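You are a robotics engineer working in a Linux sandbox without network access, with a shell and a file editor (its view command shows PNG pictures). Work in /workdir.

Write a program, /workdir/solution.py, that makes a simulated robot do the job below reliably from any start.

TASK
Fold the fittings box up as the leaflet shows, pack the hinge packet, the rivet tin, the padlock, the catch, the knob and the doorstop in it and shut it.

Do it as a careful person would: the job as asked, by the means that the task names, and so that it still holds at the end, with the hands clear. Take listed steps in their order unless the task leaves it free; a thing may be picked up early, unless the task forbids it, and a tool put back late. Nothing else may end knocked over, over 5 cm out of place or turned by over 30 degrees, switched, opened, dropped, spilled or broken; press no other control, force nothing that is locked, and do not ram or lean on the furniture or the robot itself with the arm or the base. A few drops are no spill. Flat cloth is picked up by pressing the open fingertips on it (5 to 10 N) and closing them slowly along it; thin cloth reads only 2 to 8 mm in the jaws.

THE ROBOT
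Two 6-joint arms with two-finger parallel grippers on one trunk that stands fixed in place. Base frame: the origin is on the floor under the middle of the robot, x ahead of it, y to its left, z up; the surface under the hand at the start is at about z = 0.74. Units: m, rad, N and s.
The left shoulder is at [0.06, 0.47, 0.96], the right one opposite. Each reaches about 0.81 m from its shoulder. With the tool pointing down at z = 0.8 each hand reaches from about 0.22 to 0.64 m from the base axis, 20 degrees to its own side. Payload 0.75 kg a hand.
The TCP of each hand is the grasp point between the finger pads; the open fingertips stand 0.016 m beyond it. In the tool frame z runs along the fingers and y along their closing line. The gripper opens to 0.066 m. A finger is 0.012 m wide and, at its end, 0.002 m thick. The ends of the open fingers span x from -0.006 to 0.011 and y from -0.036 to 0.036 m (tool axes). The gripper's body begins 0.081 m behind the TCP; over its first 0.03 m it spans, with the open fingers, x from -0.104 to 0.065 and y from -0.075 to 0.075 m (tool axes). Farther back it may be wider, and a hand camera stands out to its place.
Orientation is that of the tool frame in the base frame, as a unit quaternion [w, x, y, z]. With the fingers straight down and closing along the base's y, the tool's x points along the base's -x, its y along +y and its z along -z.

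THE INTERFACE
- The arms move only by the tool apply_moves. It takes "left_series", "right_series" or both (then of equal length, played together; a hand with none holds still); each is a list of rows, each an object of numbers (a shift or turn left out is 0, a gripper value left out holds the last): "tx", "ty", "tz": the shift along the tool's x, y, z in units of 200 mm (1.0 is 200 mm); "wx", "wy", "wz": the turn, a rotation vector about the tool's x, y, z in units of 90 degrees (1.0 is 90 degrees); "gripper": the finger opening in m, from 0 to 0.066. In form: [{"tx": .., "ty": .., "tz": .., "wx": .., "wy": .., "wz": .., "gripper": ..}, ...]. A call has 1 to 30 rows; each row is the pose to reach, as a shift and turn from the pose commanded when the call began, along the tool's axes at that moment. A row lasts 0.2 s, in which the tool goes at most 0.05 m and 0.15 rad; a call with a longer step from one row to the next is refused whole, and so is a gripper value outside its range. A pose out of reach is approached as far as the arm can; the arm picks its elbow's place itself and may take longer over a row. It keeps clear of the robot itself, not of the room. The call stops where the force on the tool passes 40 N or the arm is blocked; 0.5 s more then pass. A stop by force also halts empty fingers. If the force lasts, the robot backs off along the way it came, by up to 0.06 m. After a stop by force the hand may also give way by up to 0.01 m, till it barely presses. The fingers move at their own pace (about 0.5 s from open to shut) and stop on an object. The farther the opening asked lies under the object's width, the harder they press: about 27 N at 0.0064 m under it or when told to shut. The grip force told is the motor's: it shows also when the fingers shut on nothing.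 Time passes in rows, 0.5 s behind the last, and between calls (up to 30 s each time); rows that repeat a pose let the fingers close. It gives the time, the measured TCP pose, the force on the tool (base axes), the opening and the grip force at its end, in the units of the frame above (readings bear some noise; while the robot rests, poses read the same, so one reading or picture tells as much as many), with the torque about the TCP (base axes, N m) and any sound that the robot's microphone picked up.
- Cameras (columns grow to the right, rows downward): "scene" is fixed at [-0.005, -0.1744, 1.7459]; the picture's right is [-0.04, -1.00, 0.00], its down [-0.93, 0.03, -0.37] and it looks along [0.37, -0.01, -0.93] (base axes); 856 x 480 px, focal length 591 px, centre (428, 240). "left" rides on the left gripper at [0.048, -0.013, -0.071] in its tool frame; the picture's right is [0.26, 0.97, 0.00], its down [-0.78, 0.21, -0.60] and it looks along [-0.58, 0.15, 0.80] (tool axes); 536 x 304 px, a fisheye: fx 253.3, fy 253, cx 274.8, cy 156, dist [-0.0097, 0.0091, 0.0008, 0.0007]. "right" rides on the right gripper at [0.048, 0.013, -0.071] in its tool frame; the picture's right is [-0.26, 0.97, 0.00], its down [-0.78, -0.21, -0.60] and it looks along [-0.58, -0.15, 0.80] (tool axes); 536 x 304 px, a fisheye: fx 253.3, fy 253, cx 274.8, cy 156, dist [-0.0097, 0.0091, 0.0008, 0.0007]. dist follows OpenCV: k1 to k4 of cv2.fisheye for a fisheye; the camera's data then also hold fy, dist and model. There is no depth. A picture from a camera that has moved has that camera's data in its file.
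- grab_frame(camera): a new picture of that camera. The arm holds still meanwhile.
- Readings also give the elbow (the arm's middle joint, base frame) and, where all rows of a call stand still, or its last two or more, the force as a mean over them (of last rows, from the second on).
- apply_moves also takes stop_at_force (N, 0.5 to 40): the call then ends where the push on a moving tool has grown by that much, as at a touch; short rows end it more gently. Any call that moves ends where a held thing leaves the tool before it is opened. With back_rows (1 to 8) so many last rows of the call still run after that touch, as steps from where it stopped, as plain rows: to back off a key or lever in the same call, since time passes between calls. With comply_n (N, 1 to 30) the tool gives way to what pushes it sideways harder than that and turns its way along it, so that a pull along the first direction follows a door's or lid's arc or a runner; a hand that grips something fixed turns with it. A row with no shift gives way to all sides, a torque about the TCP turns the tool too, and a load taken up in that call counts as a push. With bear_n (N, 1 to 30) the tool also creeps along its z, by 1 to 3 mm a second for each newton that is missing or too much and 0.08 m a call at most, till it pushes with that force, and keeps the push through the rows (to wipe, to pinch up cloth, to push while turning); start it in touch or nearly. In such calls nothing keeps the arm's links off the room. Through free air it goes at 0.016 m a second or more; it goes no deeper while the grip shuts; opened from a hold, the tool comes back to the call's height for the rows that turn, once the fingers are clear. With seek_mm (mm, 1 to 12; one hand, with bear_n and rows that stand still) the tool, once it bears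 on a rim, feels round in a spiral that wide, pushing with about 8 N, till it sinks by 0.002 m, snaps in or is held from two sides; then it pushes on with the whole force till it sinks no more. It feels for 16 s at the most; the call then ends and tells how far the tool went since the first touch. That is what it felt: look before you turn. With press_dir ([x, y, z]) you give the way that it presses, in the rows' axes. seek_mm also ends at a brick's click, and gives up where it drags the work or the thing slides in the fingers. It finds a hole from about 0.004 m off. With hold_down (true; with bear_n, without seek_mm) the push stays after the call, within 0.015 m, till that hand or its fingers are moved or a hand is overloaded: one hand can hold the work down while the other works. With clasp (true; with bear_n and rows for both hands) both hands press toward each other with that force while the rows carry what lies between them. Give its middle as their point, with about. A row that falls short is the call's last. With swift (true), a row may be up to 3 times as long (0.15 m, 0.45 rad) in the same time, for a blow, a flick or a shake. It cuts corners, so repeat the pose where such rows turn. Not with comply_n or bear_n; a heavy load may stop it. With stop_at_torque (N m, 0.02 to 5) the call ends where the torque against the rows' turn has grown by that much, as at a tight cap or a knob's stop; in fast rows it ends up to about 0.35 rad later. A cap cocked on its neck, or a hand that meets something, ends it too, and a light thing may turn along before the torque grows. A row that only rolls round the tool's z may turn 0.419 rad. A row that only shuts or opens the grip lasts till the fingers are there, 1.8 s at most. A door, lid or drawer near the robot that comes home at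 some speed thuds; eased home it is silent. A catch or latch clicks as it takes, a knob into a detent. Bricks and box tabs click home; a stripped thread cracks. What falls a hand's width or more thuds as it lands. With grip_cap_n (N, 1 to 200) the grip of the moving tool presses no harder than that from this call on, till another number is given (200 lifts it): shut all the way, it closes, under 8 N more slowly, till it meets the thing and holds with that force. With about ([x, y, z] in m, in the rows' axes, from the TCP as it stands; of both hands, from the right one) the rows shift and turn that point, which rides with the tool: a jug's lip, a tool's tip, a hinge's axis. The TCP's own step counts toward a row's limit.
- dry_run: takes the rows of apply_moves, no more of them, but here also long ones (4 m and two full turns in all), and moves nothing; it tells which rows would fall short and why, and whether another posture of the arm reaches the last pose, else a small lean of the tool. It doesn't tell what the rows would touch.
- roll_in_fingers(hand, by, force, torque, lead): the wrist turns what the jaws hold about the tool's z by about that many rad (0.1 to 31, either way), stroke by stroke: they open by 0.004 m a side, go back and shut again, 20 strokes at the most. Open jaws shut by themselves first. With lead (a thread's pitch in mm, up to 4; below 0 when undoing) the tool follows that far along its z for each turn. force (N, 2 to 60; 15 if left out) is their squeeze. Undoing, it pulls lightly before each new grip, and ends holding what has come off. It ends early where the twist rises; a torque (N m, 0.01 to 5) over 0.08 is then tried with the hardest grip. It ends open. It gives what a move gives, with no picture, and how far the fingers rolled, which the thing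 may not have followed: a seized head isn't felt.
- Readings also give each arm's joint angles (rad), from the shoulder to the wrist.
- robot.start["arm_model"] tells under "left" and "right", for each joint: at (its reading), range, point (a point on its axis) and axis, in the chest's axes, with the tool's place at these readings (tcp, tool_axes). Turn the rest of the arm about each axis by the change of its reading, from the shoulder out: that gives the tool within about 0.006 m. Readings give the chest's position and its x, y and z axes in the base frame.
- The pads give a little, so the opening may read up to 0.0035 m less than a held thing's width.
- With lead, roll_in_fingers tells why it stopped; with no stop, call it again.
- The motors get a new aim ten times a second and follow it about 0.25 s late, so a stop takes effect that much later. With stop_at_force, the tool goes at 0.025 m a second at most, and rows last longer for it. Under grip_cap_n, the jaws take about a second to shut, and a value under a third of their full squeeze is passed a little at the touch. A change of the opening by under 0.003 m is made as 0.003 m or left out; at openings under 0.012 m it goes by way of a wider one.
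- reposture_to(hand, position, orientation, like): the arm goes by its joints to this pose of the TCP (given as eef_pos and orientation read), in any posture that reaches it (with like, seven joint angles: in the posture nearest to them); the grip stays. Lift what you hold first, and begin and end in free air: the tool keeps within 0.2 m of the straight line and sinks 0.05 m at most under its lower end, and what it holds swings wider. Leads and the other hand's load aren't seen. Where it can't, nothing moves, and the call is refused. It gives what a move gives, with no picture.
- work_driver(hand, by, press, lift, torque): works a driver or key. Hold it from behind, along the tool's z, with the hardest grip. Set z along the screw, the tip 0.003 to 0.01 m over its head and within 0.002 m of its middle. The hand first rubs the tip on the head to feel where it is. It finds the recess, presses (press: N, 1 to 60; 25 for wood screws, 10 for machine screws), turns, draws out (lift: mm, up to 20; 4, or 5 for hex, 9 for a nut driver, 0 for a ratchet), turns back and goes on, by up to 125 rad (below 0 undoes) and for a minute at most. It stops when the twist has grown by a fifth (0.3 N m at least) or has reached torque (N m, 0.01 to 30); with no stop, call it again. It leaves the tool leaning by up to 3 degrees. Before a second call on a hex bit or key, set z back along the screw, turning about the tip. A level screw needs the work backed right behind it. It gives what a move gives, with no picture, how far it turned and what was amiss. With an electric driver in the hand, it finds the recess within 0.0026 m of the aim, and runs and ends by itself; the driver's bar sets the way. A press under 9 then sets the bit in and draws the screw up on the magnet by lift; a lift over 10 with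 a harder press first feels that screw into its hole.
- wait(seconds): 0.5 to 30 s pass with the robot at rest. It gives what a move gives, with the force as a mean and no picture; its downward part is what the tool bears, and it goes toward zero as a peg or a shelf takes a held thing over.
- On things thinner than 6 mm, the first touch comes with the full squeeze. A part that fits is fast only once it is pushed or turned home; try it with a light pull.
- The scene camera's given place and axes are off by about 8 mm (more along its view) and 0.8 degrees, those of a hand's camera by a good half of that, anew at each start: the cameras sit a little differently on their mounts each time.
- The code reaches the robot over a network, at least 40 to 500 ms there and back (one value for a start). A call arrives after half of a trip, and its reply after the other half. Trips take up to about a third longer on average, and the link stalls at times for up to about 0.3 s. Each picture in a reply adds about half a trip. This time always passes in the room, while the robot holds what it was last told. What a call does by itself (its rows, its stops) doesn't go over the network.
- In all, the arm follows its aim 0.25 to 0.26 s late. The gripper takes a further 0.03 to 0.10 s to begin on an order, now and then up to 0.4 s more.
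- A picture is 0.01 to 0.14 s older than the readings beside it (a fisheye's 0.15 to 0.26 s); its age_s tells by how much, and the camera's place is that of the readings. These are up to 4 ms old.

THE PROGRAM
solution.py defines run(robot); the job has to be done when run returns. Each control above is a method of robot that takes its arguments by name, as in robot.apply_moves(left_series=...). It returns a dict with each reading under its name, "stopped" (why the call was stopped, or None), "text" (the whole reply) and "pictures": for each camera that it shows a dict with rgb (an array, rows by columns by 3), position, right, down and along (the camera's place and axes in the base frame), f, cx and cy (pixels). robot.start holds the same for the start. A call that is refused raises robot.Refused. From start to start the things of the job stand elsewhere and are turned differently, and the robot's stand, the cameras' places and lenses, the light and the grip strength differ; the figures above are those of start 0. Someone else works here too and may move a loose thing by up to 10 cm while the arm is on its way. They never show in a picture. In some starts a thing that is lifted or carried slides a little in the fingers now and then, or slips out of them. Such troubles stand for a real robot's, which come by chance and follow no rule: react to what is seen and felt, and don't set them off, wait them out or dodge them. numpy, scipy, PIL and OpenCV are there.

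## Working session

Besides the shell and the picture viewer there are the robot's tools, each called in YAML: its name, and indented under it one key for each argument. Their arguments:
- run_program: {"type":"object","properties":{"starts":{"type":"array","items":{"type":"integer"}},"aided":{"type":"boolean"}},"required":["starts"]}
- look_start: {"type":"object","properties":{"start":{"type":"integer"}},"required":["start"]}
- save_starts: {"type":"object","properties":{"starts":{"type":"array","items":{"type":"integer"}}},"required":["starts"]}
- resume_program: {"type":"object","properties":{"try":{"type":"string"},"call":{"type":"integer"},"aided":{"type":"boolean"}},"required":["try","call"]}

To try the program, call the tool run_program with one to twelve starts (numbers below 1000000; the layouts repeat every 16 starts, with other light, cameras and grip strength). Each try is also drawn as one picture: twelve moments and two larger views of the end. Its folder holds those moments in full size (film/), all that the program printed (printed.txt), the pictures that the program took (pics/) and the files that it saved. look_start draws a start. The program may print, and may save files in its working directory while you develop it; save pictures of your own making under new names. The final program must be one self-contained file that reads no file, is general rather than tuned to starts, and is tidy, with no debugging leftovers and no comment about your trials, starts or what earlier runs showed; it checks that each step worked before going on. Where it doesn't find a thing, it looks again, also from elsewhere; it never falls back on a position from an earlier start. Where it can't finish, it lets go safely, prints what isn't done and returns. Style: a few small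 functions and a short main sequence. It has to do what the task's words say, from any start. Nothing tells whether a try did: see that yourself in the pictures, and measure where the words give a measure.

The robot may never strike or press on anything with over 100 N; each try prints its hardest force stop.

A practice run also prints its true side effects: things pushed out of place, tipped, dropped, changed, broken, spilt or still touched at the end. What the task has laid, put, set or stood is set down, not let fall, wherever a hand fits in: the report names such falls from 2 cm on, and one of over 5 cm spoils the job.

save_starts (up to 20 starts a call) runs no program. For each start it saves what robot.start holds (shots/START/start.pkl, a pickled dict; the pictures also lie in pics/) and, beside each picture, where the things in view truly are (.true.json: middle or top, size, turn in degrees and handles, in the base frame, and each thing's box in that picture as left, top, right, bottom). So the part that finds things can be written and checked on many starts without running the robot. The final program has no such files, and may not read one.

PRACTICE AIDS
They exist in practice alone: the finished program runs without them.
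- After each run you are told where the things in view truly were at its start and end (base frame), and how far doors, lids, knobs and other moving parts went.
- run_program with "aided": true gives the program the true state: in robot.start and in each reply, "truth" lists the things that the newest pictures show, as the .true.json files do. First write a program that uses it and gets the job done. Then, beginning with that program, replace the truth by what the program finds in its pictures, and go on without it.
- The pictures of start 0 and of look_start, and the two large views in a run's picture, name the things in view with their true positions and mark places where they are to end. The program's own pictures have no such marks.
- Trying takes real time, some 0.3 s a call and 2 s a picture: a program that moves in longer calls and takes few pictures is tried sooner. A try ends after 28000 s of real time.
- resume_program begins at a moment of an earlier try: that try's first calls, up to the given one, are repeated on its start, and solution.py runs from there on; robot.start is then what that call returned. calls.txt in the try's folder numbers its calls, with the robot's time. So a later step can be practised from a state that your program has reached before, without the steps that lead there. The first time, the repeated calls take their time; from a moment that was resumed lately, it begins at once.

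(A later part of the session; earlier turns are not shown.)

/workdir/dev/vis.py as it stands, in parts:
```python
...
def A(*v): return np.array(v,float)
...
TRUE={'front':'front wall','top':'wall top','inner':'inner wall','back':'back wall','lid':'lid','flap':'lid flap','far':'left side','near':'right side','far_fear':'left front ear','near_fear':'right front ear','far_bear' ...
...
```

View /workdir/tmp/s0.png

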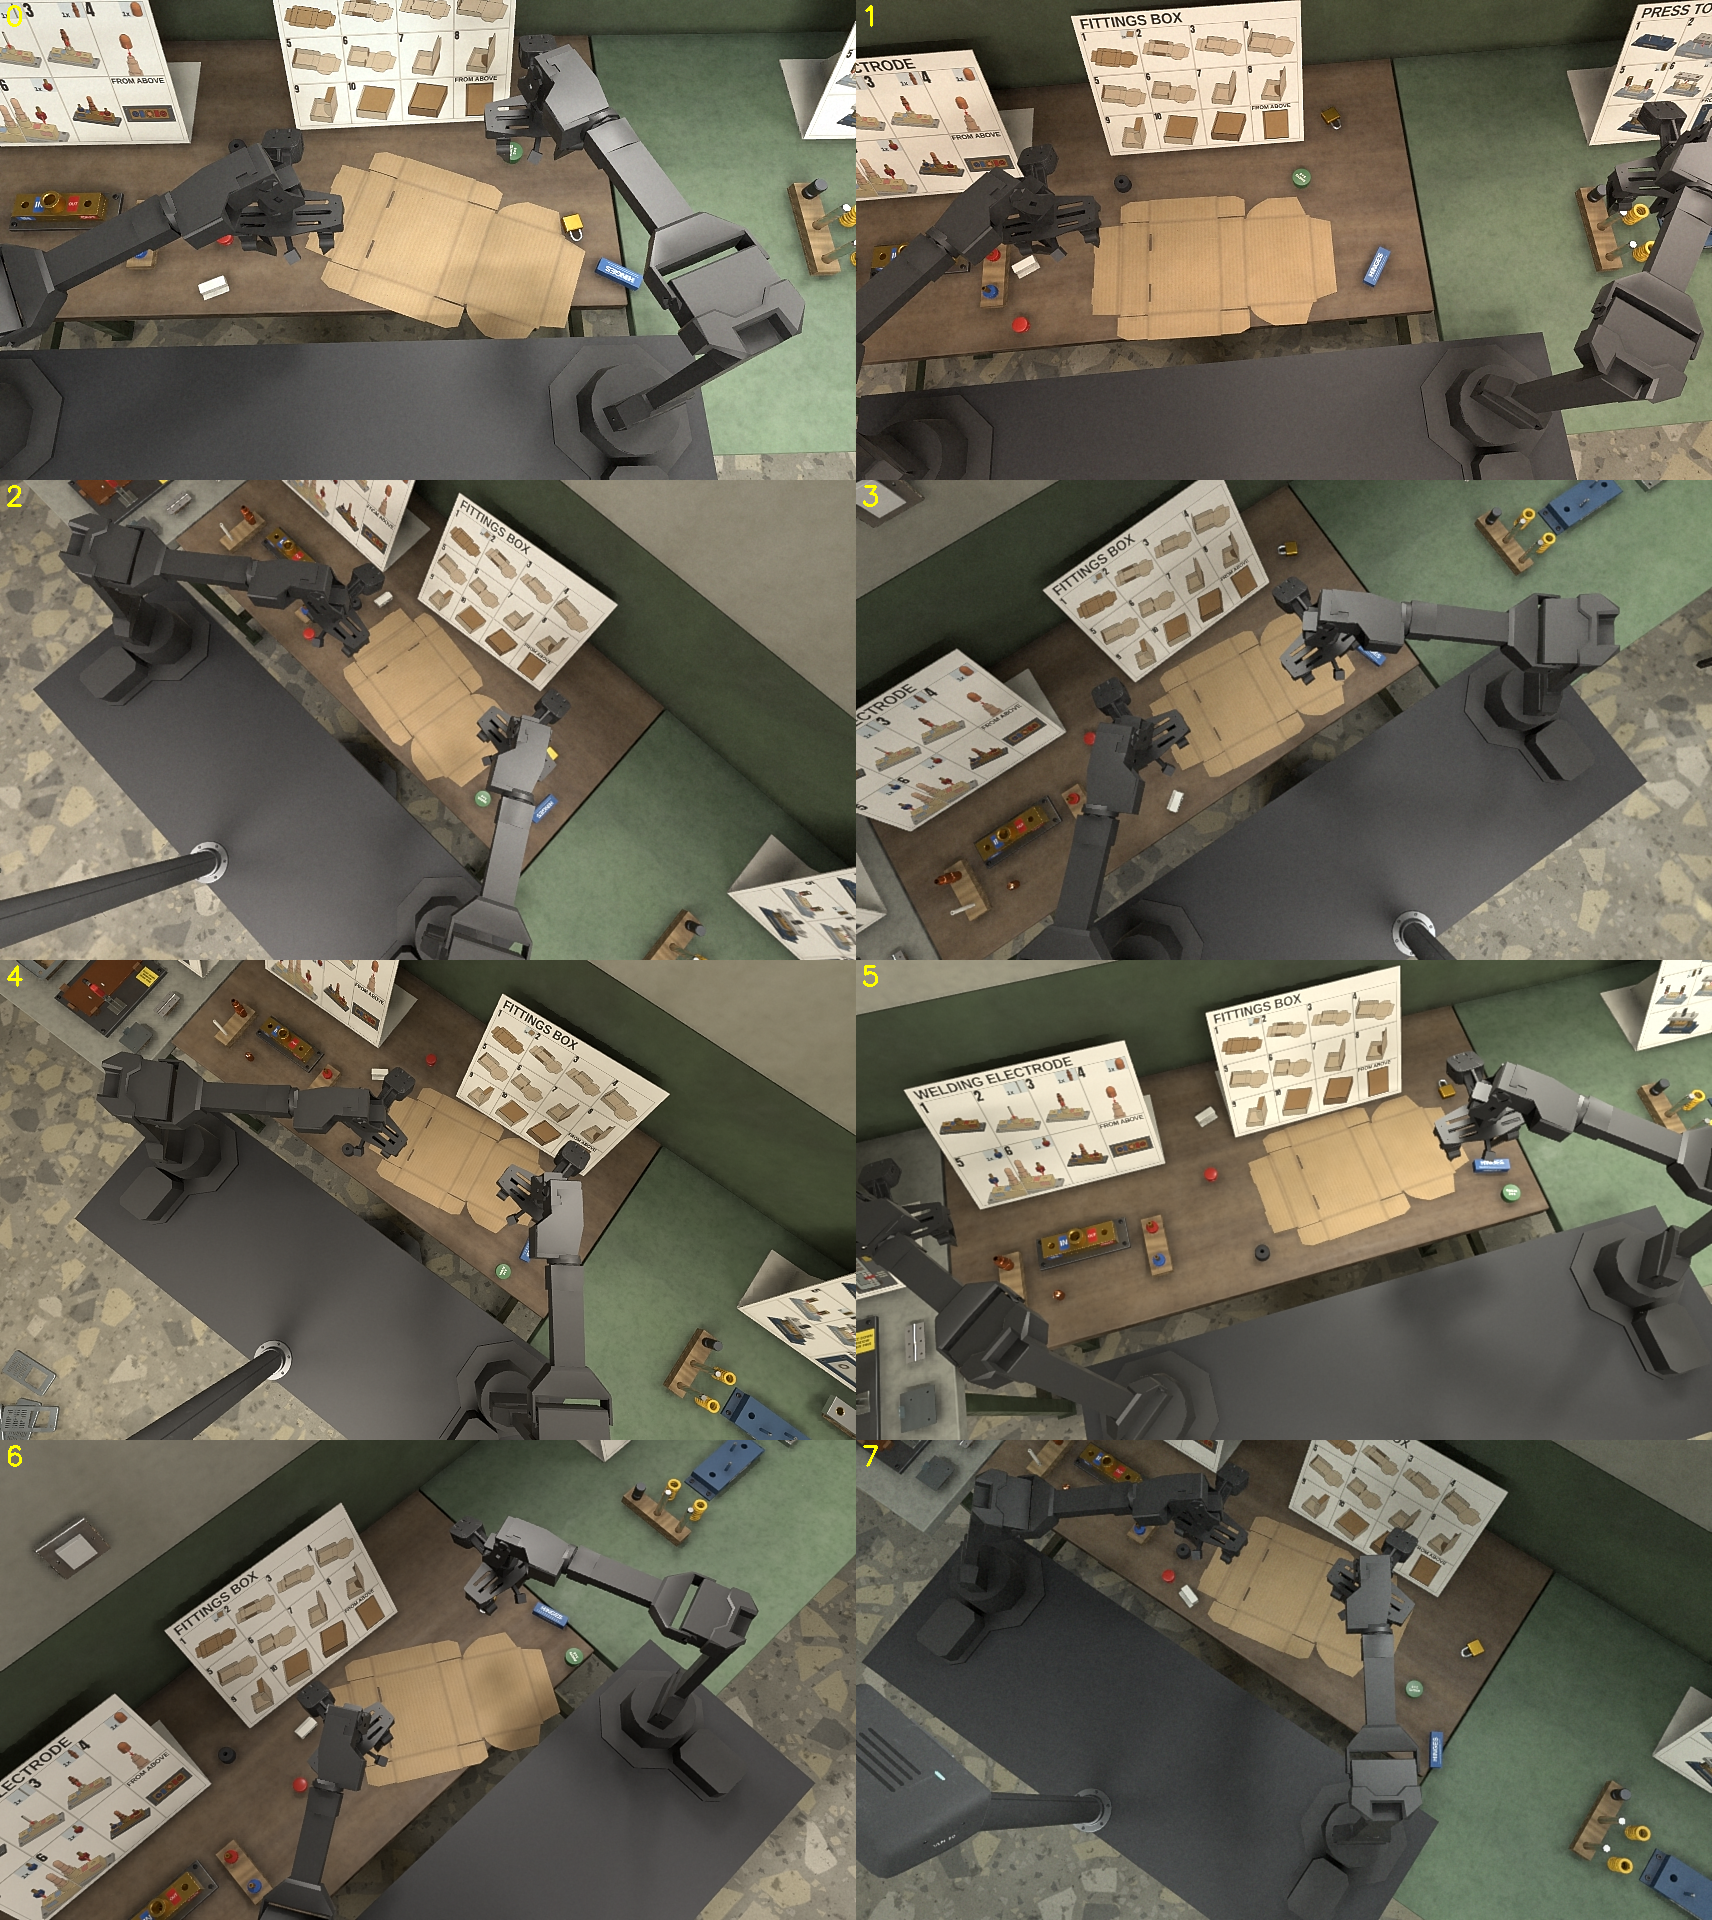

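View /workdir/tmp/s1.png

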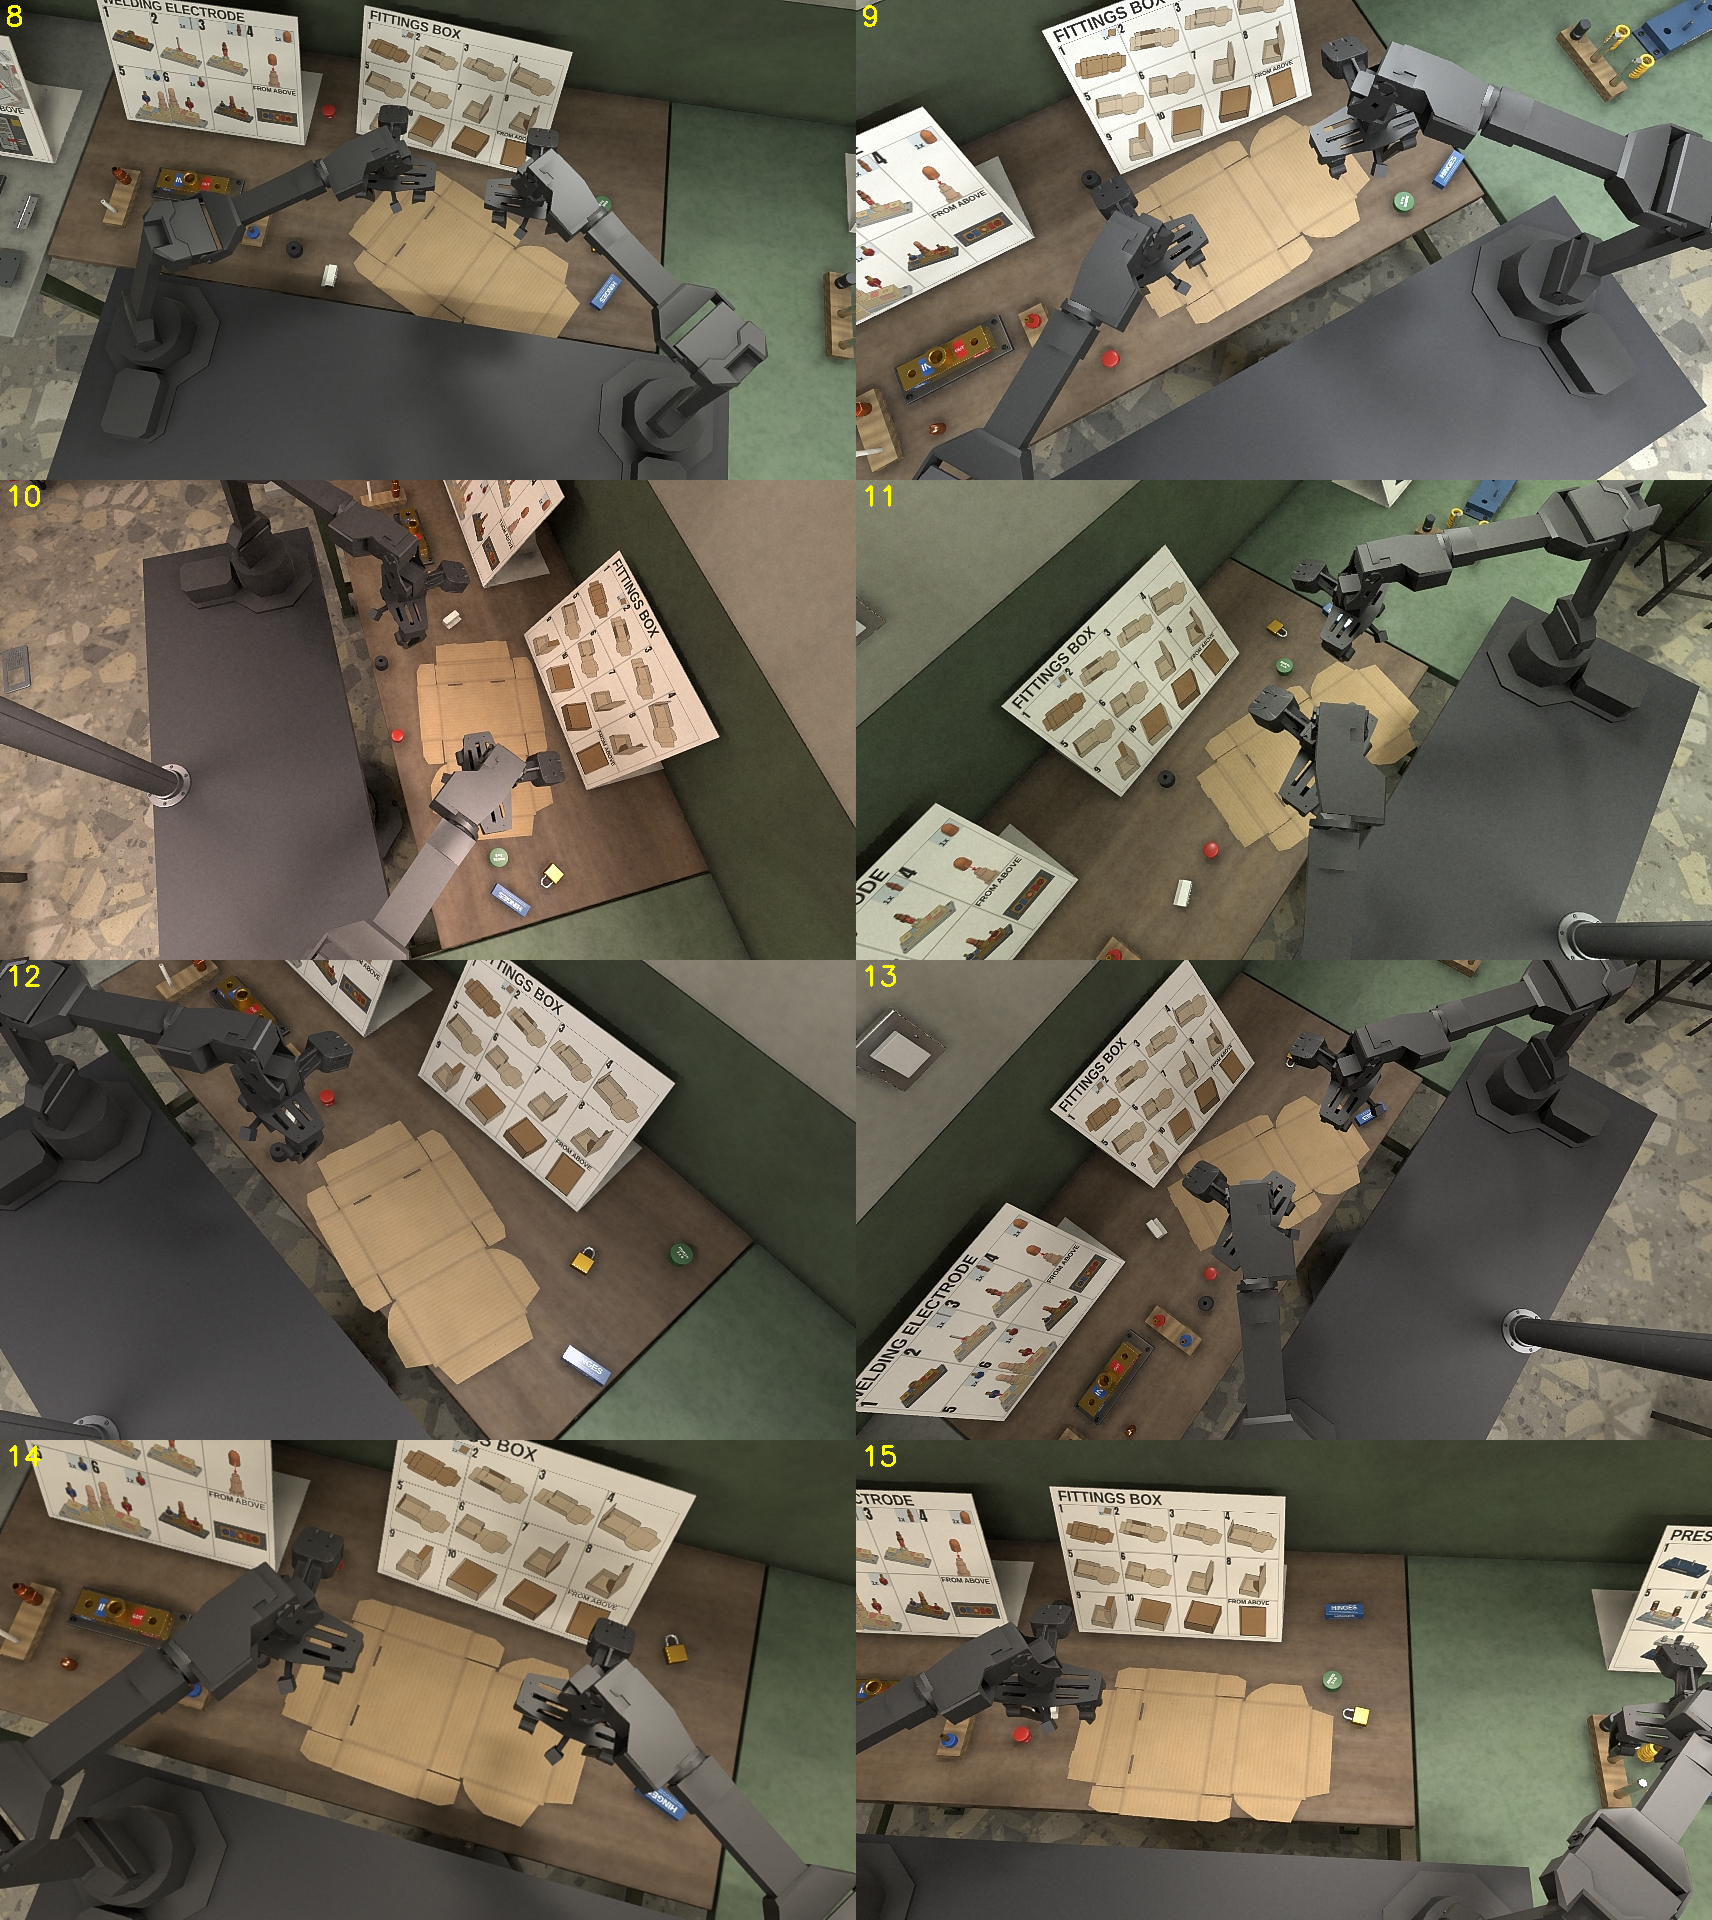

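```bash
cd /workdir; cat dev/tops.py; python3 - <<'E'
import json,numpy as np
for s in range(16):
    T={}
    for c in('scene','left','right'):
        d=json.load(open(f'shots/{s}/pics/000_{c}.true.json'))
        for t in (d if isinstance(d,list) else d.get('things',d)): T[t['name']]=t
    if s==3: print([(k,v['centre'],v.get('size')) for k,v in T.items() if 'fittings' not in k])
    f=lambda n:(f"{T[n]['centre'][0]*1000:.0f},{T[n]['centre'][1]*1000:.0f}" if n in T else '-').ljust(9)
    print(s,'box',f('fittings box'),T['fittings box']['yaw'],T['fittings box']['centre'][2],*[f(n) for n in('hinge packet','rivet tin','padlock','catch','knob','doorstop','red hose tail','blue hose tail')],T.get('red hose tail',{}).get('yaw'))
E
```

```text
import sys,glob,pickle; sys.path.insert(0,'/workdir/dev')
from vis import *
T=[]
for n in range(16):
    f=f'/workdir/shots/{n}/pics/000_scene.png'; cam=Cam(loadpic(f)); tr=json.load(open(f[:-3]+'true.json'))
    tr=tr if isinstance(tr,list) else tr['things']
    b=[t for t in tr if t['name']=='fittings box'][0]; c=np.array(b['centre']); c[2]=0.7415; B=Rz(b['yaw']-180)
    dark_mask(cam); R,p,a,info=fit_cam(cam,B.T@cam.R,B.T@(cam.pos-c),{},scales=(10,6,4,2.5,1.5,1),prior=(0.008,0.014)); R=B@R; p=B@p+c
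    k=0.0025; y,x=np.meshgrid(np.arange(0.55,-0.58,-k),np.arange(0.76,0.12,-k)); X=np.stack([x,y,x*0+0.74],-1)
    im=cam.sample(cam.rgb,cam.px((X-p)@R),cv2.INTER_CUBIC)[...,::-1]; im=(255*(im/255.)**0.75).astype(np.uint8).copy()
    px=lambda x,y:(int((0.55-y)/k),int((0.76-x)/k))
    for g in np.arange(0.2,0.75,0.1): cv2.line(im,px(g,0.55),px(g,0.52),(0,255,255)); cv2.line(im,px(g,0.01),px(g,-0.01),(0,255,255))
    for t in tr:
        if t['name'] in('hinge packet','rivet tin','padlock','catch','knob','doorstop'): cv2.circle(im,px(*t['centre'][:2]),10,(255,0,255))
    cv2.putText(im,str(n),(3,18),0,0.7,(0,255,255),2); T.append(im)
cv2.imwrite('/workdir/tmp/a.png',np.vstack([np.hstack(T[i:i+4]) for i in range(0,16,4)]))
0 box 391,-166  159.0 0.741 306,-532  555,-358  395,-462  298,192   391,180   576,173   -         -         None
1 box 390,49    178.0 0.741 348,-340  555,-208  691,-293  415,367   294,367   579,170   -         -         None
2 box 434,-6    171.0 0.741 415,-480  328,-354  519,-403  536,209   323,276   472,254   -         -         None
[('hinge packet', [0.342, -0.304, 0.75], [0.079, 0.025, 0.02]), ('rivet tin', [0.45, -0.361, 0.75], [0.039, 0.039, 0.02]), ('padlock', [0.686, -0.288, 0.748], [0.054, 0.034, 0.016]), ('catch', [0.304, 0.286, 0.748], [0.046, 0.028, 0.016]), ('knob', [0.542, 0.375, 0.752], [0.03, 0.03, 0.024]), ('doorstop', [0.468, 0.294, 0.751], [0.034, 0.034, 0.022])]
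3 box 431,46    175.0 0.741 342,-304  450,-361  686,-288  304,286   542,375   468,294   -         -         None
4 box 459,-5    -172.0 0.741 383,-355  288,-333  543,-380  533,265   652,172   304,200   -         -         None
5 box 464,-2    -176.0 0.741 381,-353  305,-367  607,-329  686,251   532,274   324,209   -         -         None
6 box 421,-152  150.0 0.741 376,-529  270,-492  498,-443  552,46    461,134   619,208   -         -         None
7 box 444,-30   -170.0 0.741 317,-533  405,-420  559,-480  297,136   309,202   381,213   -         -         None
8 box 349,-24   153.0 0.741 308,-380  501,-356  422,-358  250,198   633,281   295,284   -         -         None
9 box 443,-47   -176.0 0.741 328,-502  313,-386  491,-450  425,192   314,234   648,127   -         -         None
10 box 480,35    170.0 0.741 412,-391  414,-305  507,-371  482,292   271,13    276,212   -         -         None
11 box 389,-11   161.0 0.741 503,-385  529,-194  600,-273  410,324   413,231   582,169   -         -         None
12 box 399,6     169.0 0.741 448,-398  715,-375  585,-269  366,314   444,296   301,262   -         -         None
13 box 465,47    154.0 0.741 313,-274  401,-310  566,-293  581,265   407,276   377,337   -         -         None
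14 box 395,195   176.0 0.741 345,-236  484,-200  596,-213  484,433   593,377   396,446   -         -         None
15 box 391,16    178.0 0.741 687,-311  525,-289  457,-334  437,267   385,297   666,284   -         -         None
```

```bash
cd /workdir; python3 dev/tops.py
```

```text
(no output)
```

View /workdir/tmp/a.png

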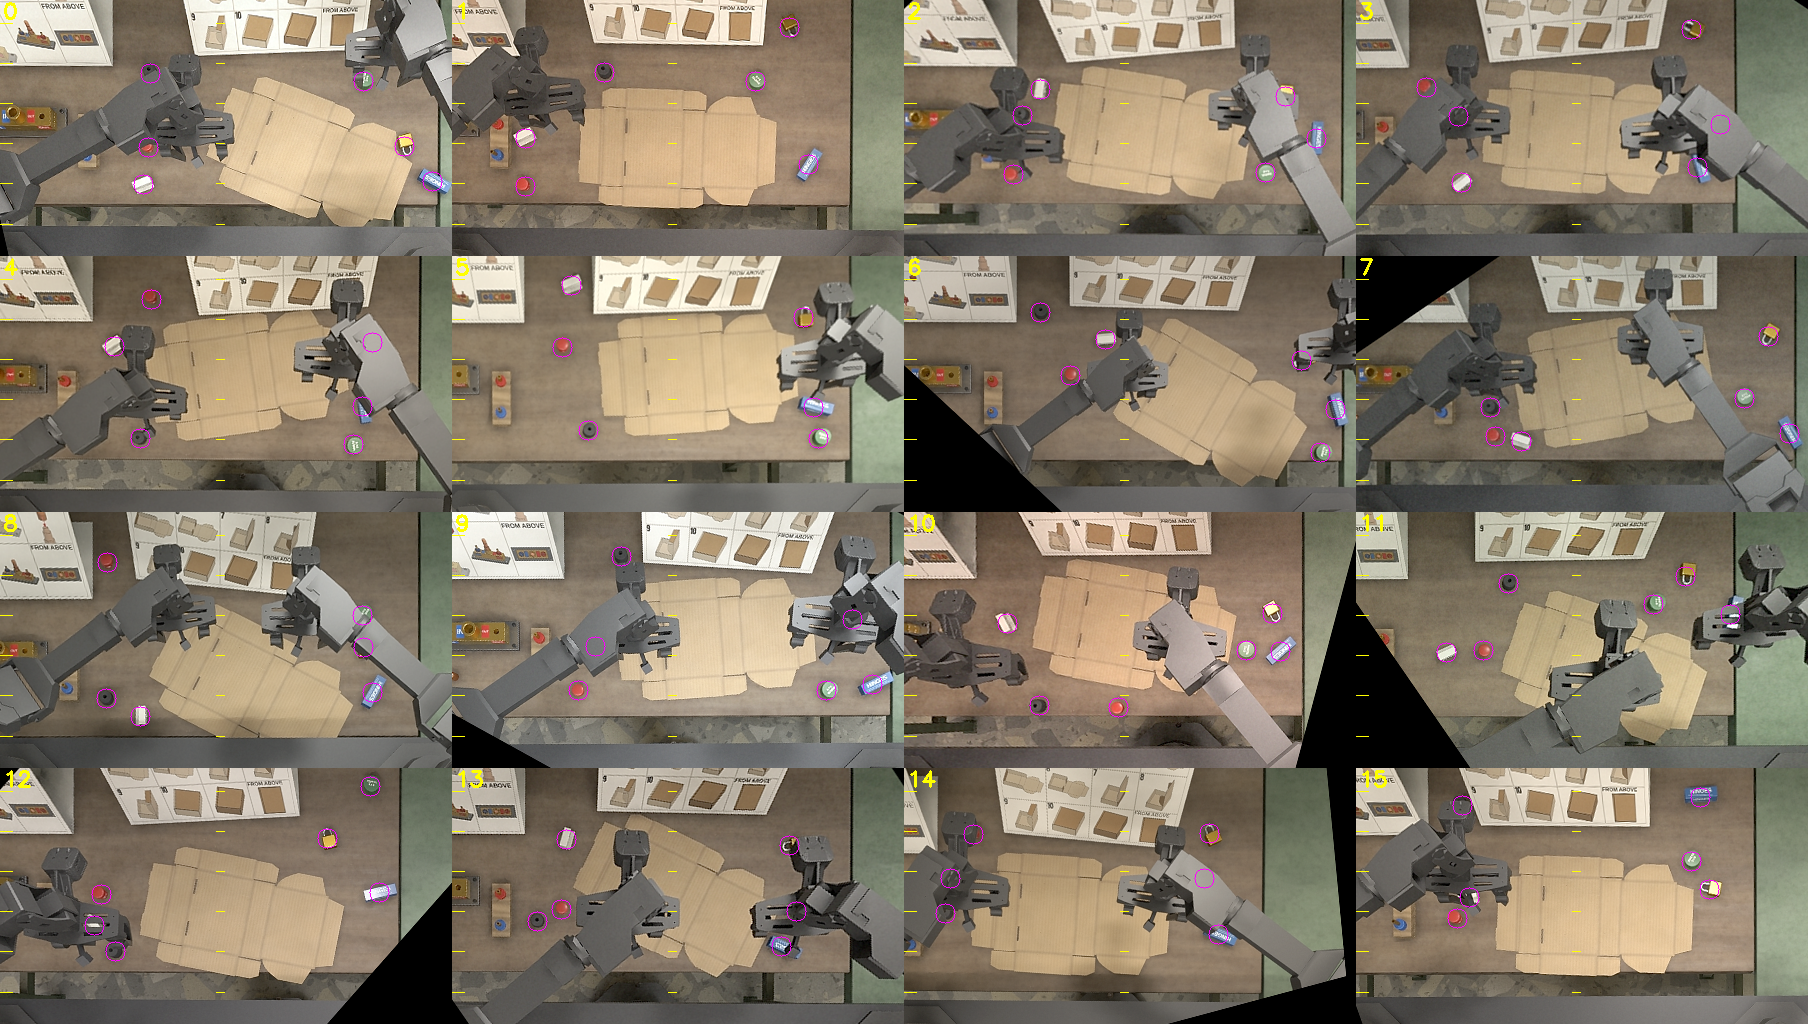

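```bash
cd /workdir; cat > dev/data.py <<'E'
import sys,glob,pickle; sys.path.insert(0,'/workdir/dev')
from vis import *
CAL=pickle.load(open('/workdir/dev/cal.pkl','rb'))
def load(run):
    d=glob.glob(f'/workdir/runs/{run}*')[0]; n=int(d.split('start')[-1]); am,log=pickle.load(open(d+'/log.pkl','rb'))
    L=[(i,l) for i,l in enumerate(log) if l['tag']=='pic']; fs=[f for f in sorted(glob.glob(d+'/pics/*.png')) if '/000_' not in f][-len(L):]; out=[]
    for (i,l),f in zip(L,fs):
        h=l['cam']
        if h=='scene': continue
        c=CAL[n,h]; s=l[h]; b=l['truth']['fittings box']; o=np.array(b['centre']); o[2]=0.7415
        out.append(dict(f=f,h=h,p=s['p']+s['R']@c['pc'],R=s['R']@c['Rc'],box=A(o[0],o[1],np.radians((b['yaw'])%360-180)),tilt=b['tilt'],z=b['centre'][2],
            ang={k:l['truth'][v]['now'] for k,v in TRUE.items() if v in l['truth']},fresh=[k for k,v in TRUE.items() if v in l['truth'] and l['truth'][v] is not log[i-1]['truth'].get(v)],state={k:l[k] for k in('left','right')}))
    return out
if __name__=='__main__':
    for r in sorted(glob.glob('/workdir/runs/0[2-5]*/log.pkl')):
        r=r.split('/')[-2][:3]
        try: D=load(r)
        except Exception as e: print(r,'x'); continue
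        print(r,len(D),' '.join(f"{k}={D[-1]['ang'][k]:.0f}" for k in D[-1]['ang'] if abs(D[-1]['ang'][k])>3) if D else '')
E
python3 dev/data.py
```

```text
020 3 near=25
021 2 near=17
022 1 near=17
023 3 near=72
024 1 near=145 near_fear=-21 near_bear=-21
025 0 
026 14 far=78 near=79
027 7 far=78 near=102 near_fear=9
028 3 far=78 near=79
029 6 far=40
032 3 front=103 top=52 inner=13 far=71 near=71 far_fear=143 near_fear=143 near_bear=-6
033 4 far=82 near=69 near_fear=90 near_bear=-6
034 14 front=100 top=50 inner=14 far=76 near=75 far_fear=130 near_fear=131 near_bear=-6
035 12 front=49 top=55 inner=35 far=76 near=75 far_fear=80 near_fear=81 near_bear=-6
037 0 
038 3 front=90 top=70 inner=108 far=88 near=75 far_fear=90 near_fear=90 near_bear=-6
039 0 
040 3 front=51 top=56 inner=48 far=82 near=75 far_fear=81 near_fear=89 near_bear=-6
041 3 front=90 top=70 inner=108 far=88 near=75 far_fear=90 near_fear=90 near_bear=-6
042 4 front=90 top=70 inner=108 far=88 near=88 far_fear=90 near_fear=90 near_bear=-6
043 2 front=90 top=80 inner=99 far=89 near=75 far_fear=90 near_fear=90 near_bear=-6
044 19 front=90 top=83 inner=96 flap=14 far=89 near=89 far_fear=90 near_fear=90 near_bear=-6 far_wing=84 near_wing=82
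045 23 front=90 top=84 inner=96 flap=21 far=89 near=89 far_fear=90 near_fear=90 far_bear=85 near_bear=84 far_wing=84 near_wing=82
046 9 front=89 top=86 inner=93 back=39 flap=60 far=89 near=89 far_fear=90 near_fear=91 far_bear=85 near_bear=85 far_wing=84 near_wing=82
049 25 front=89 top=86 inner=93 back=37 flap=60 far=89 near=89 far_fear=90 near_fear=90 far_bear=85 near_bear=85 far_wing=84 near_wing=82
050 6 front=91 top=86 inner=93 back=38 lid=41 flap=60 far=89 near=89 far_fear=90 near_fear=90 far_bear=85 near_bear=85 far_wing=84 near_wing=81
051 15 front=90 top=83 inner=96 flap=23 far=89 near=89 far_fear=90 near_fear=90 near_bear=-6 far_wing=90 near_wing=101
052 2 front=90 top=83 inner=96 flap=101 far=89 near=89 far_fear=90 near_fear=90 near_bear=-6 far_wing=90 near_wing=101
053 25 front=90 top=83 inner=96 back=84 lid=65 flap=-9 far=90 near=90 far_fear=90 near_fear=90 far_bear=84 near_bear=84 far_wing=89 near_wing=100
054 16 front=90 top=83 inner=96 back=85 lid=71 flap=98 far=89 near=90 far_fear=90 near_fear=90 far_bear=84 near_bear=84 far_wing=90 near_wing=101
055 26 front=90 top=85 inner=94 back=90 lid=69 flap=-10 far=90 near=90 far_fear=90 near_fear=90 far_bear=88 near_bear=84 far_wing=89 near_wing=100
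056 15 front=90 top=83 inner=96 back=49 lid=34 flap=67 far=89 near=89 far_fear=90 near_fear=90 far_bear=88 near_bear=86 far_wing=90 near_wing=101
057 18 front=89 top=86 inner=93 back=50 lid=40 flap=62 far=89 near=89 far_fear=90 near_fear=90 far_bear=88 near_bear=86 far_wing=90 near_wing=101
058 17 front=90 top=83 inner=96 back=88 lid=95 flap=85 far=90 near=90 far_fear=90 near_fear=90 far_bear=88 near_bear=84 far_wing=90 near_wing=101
```

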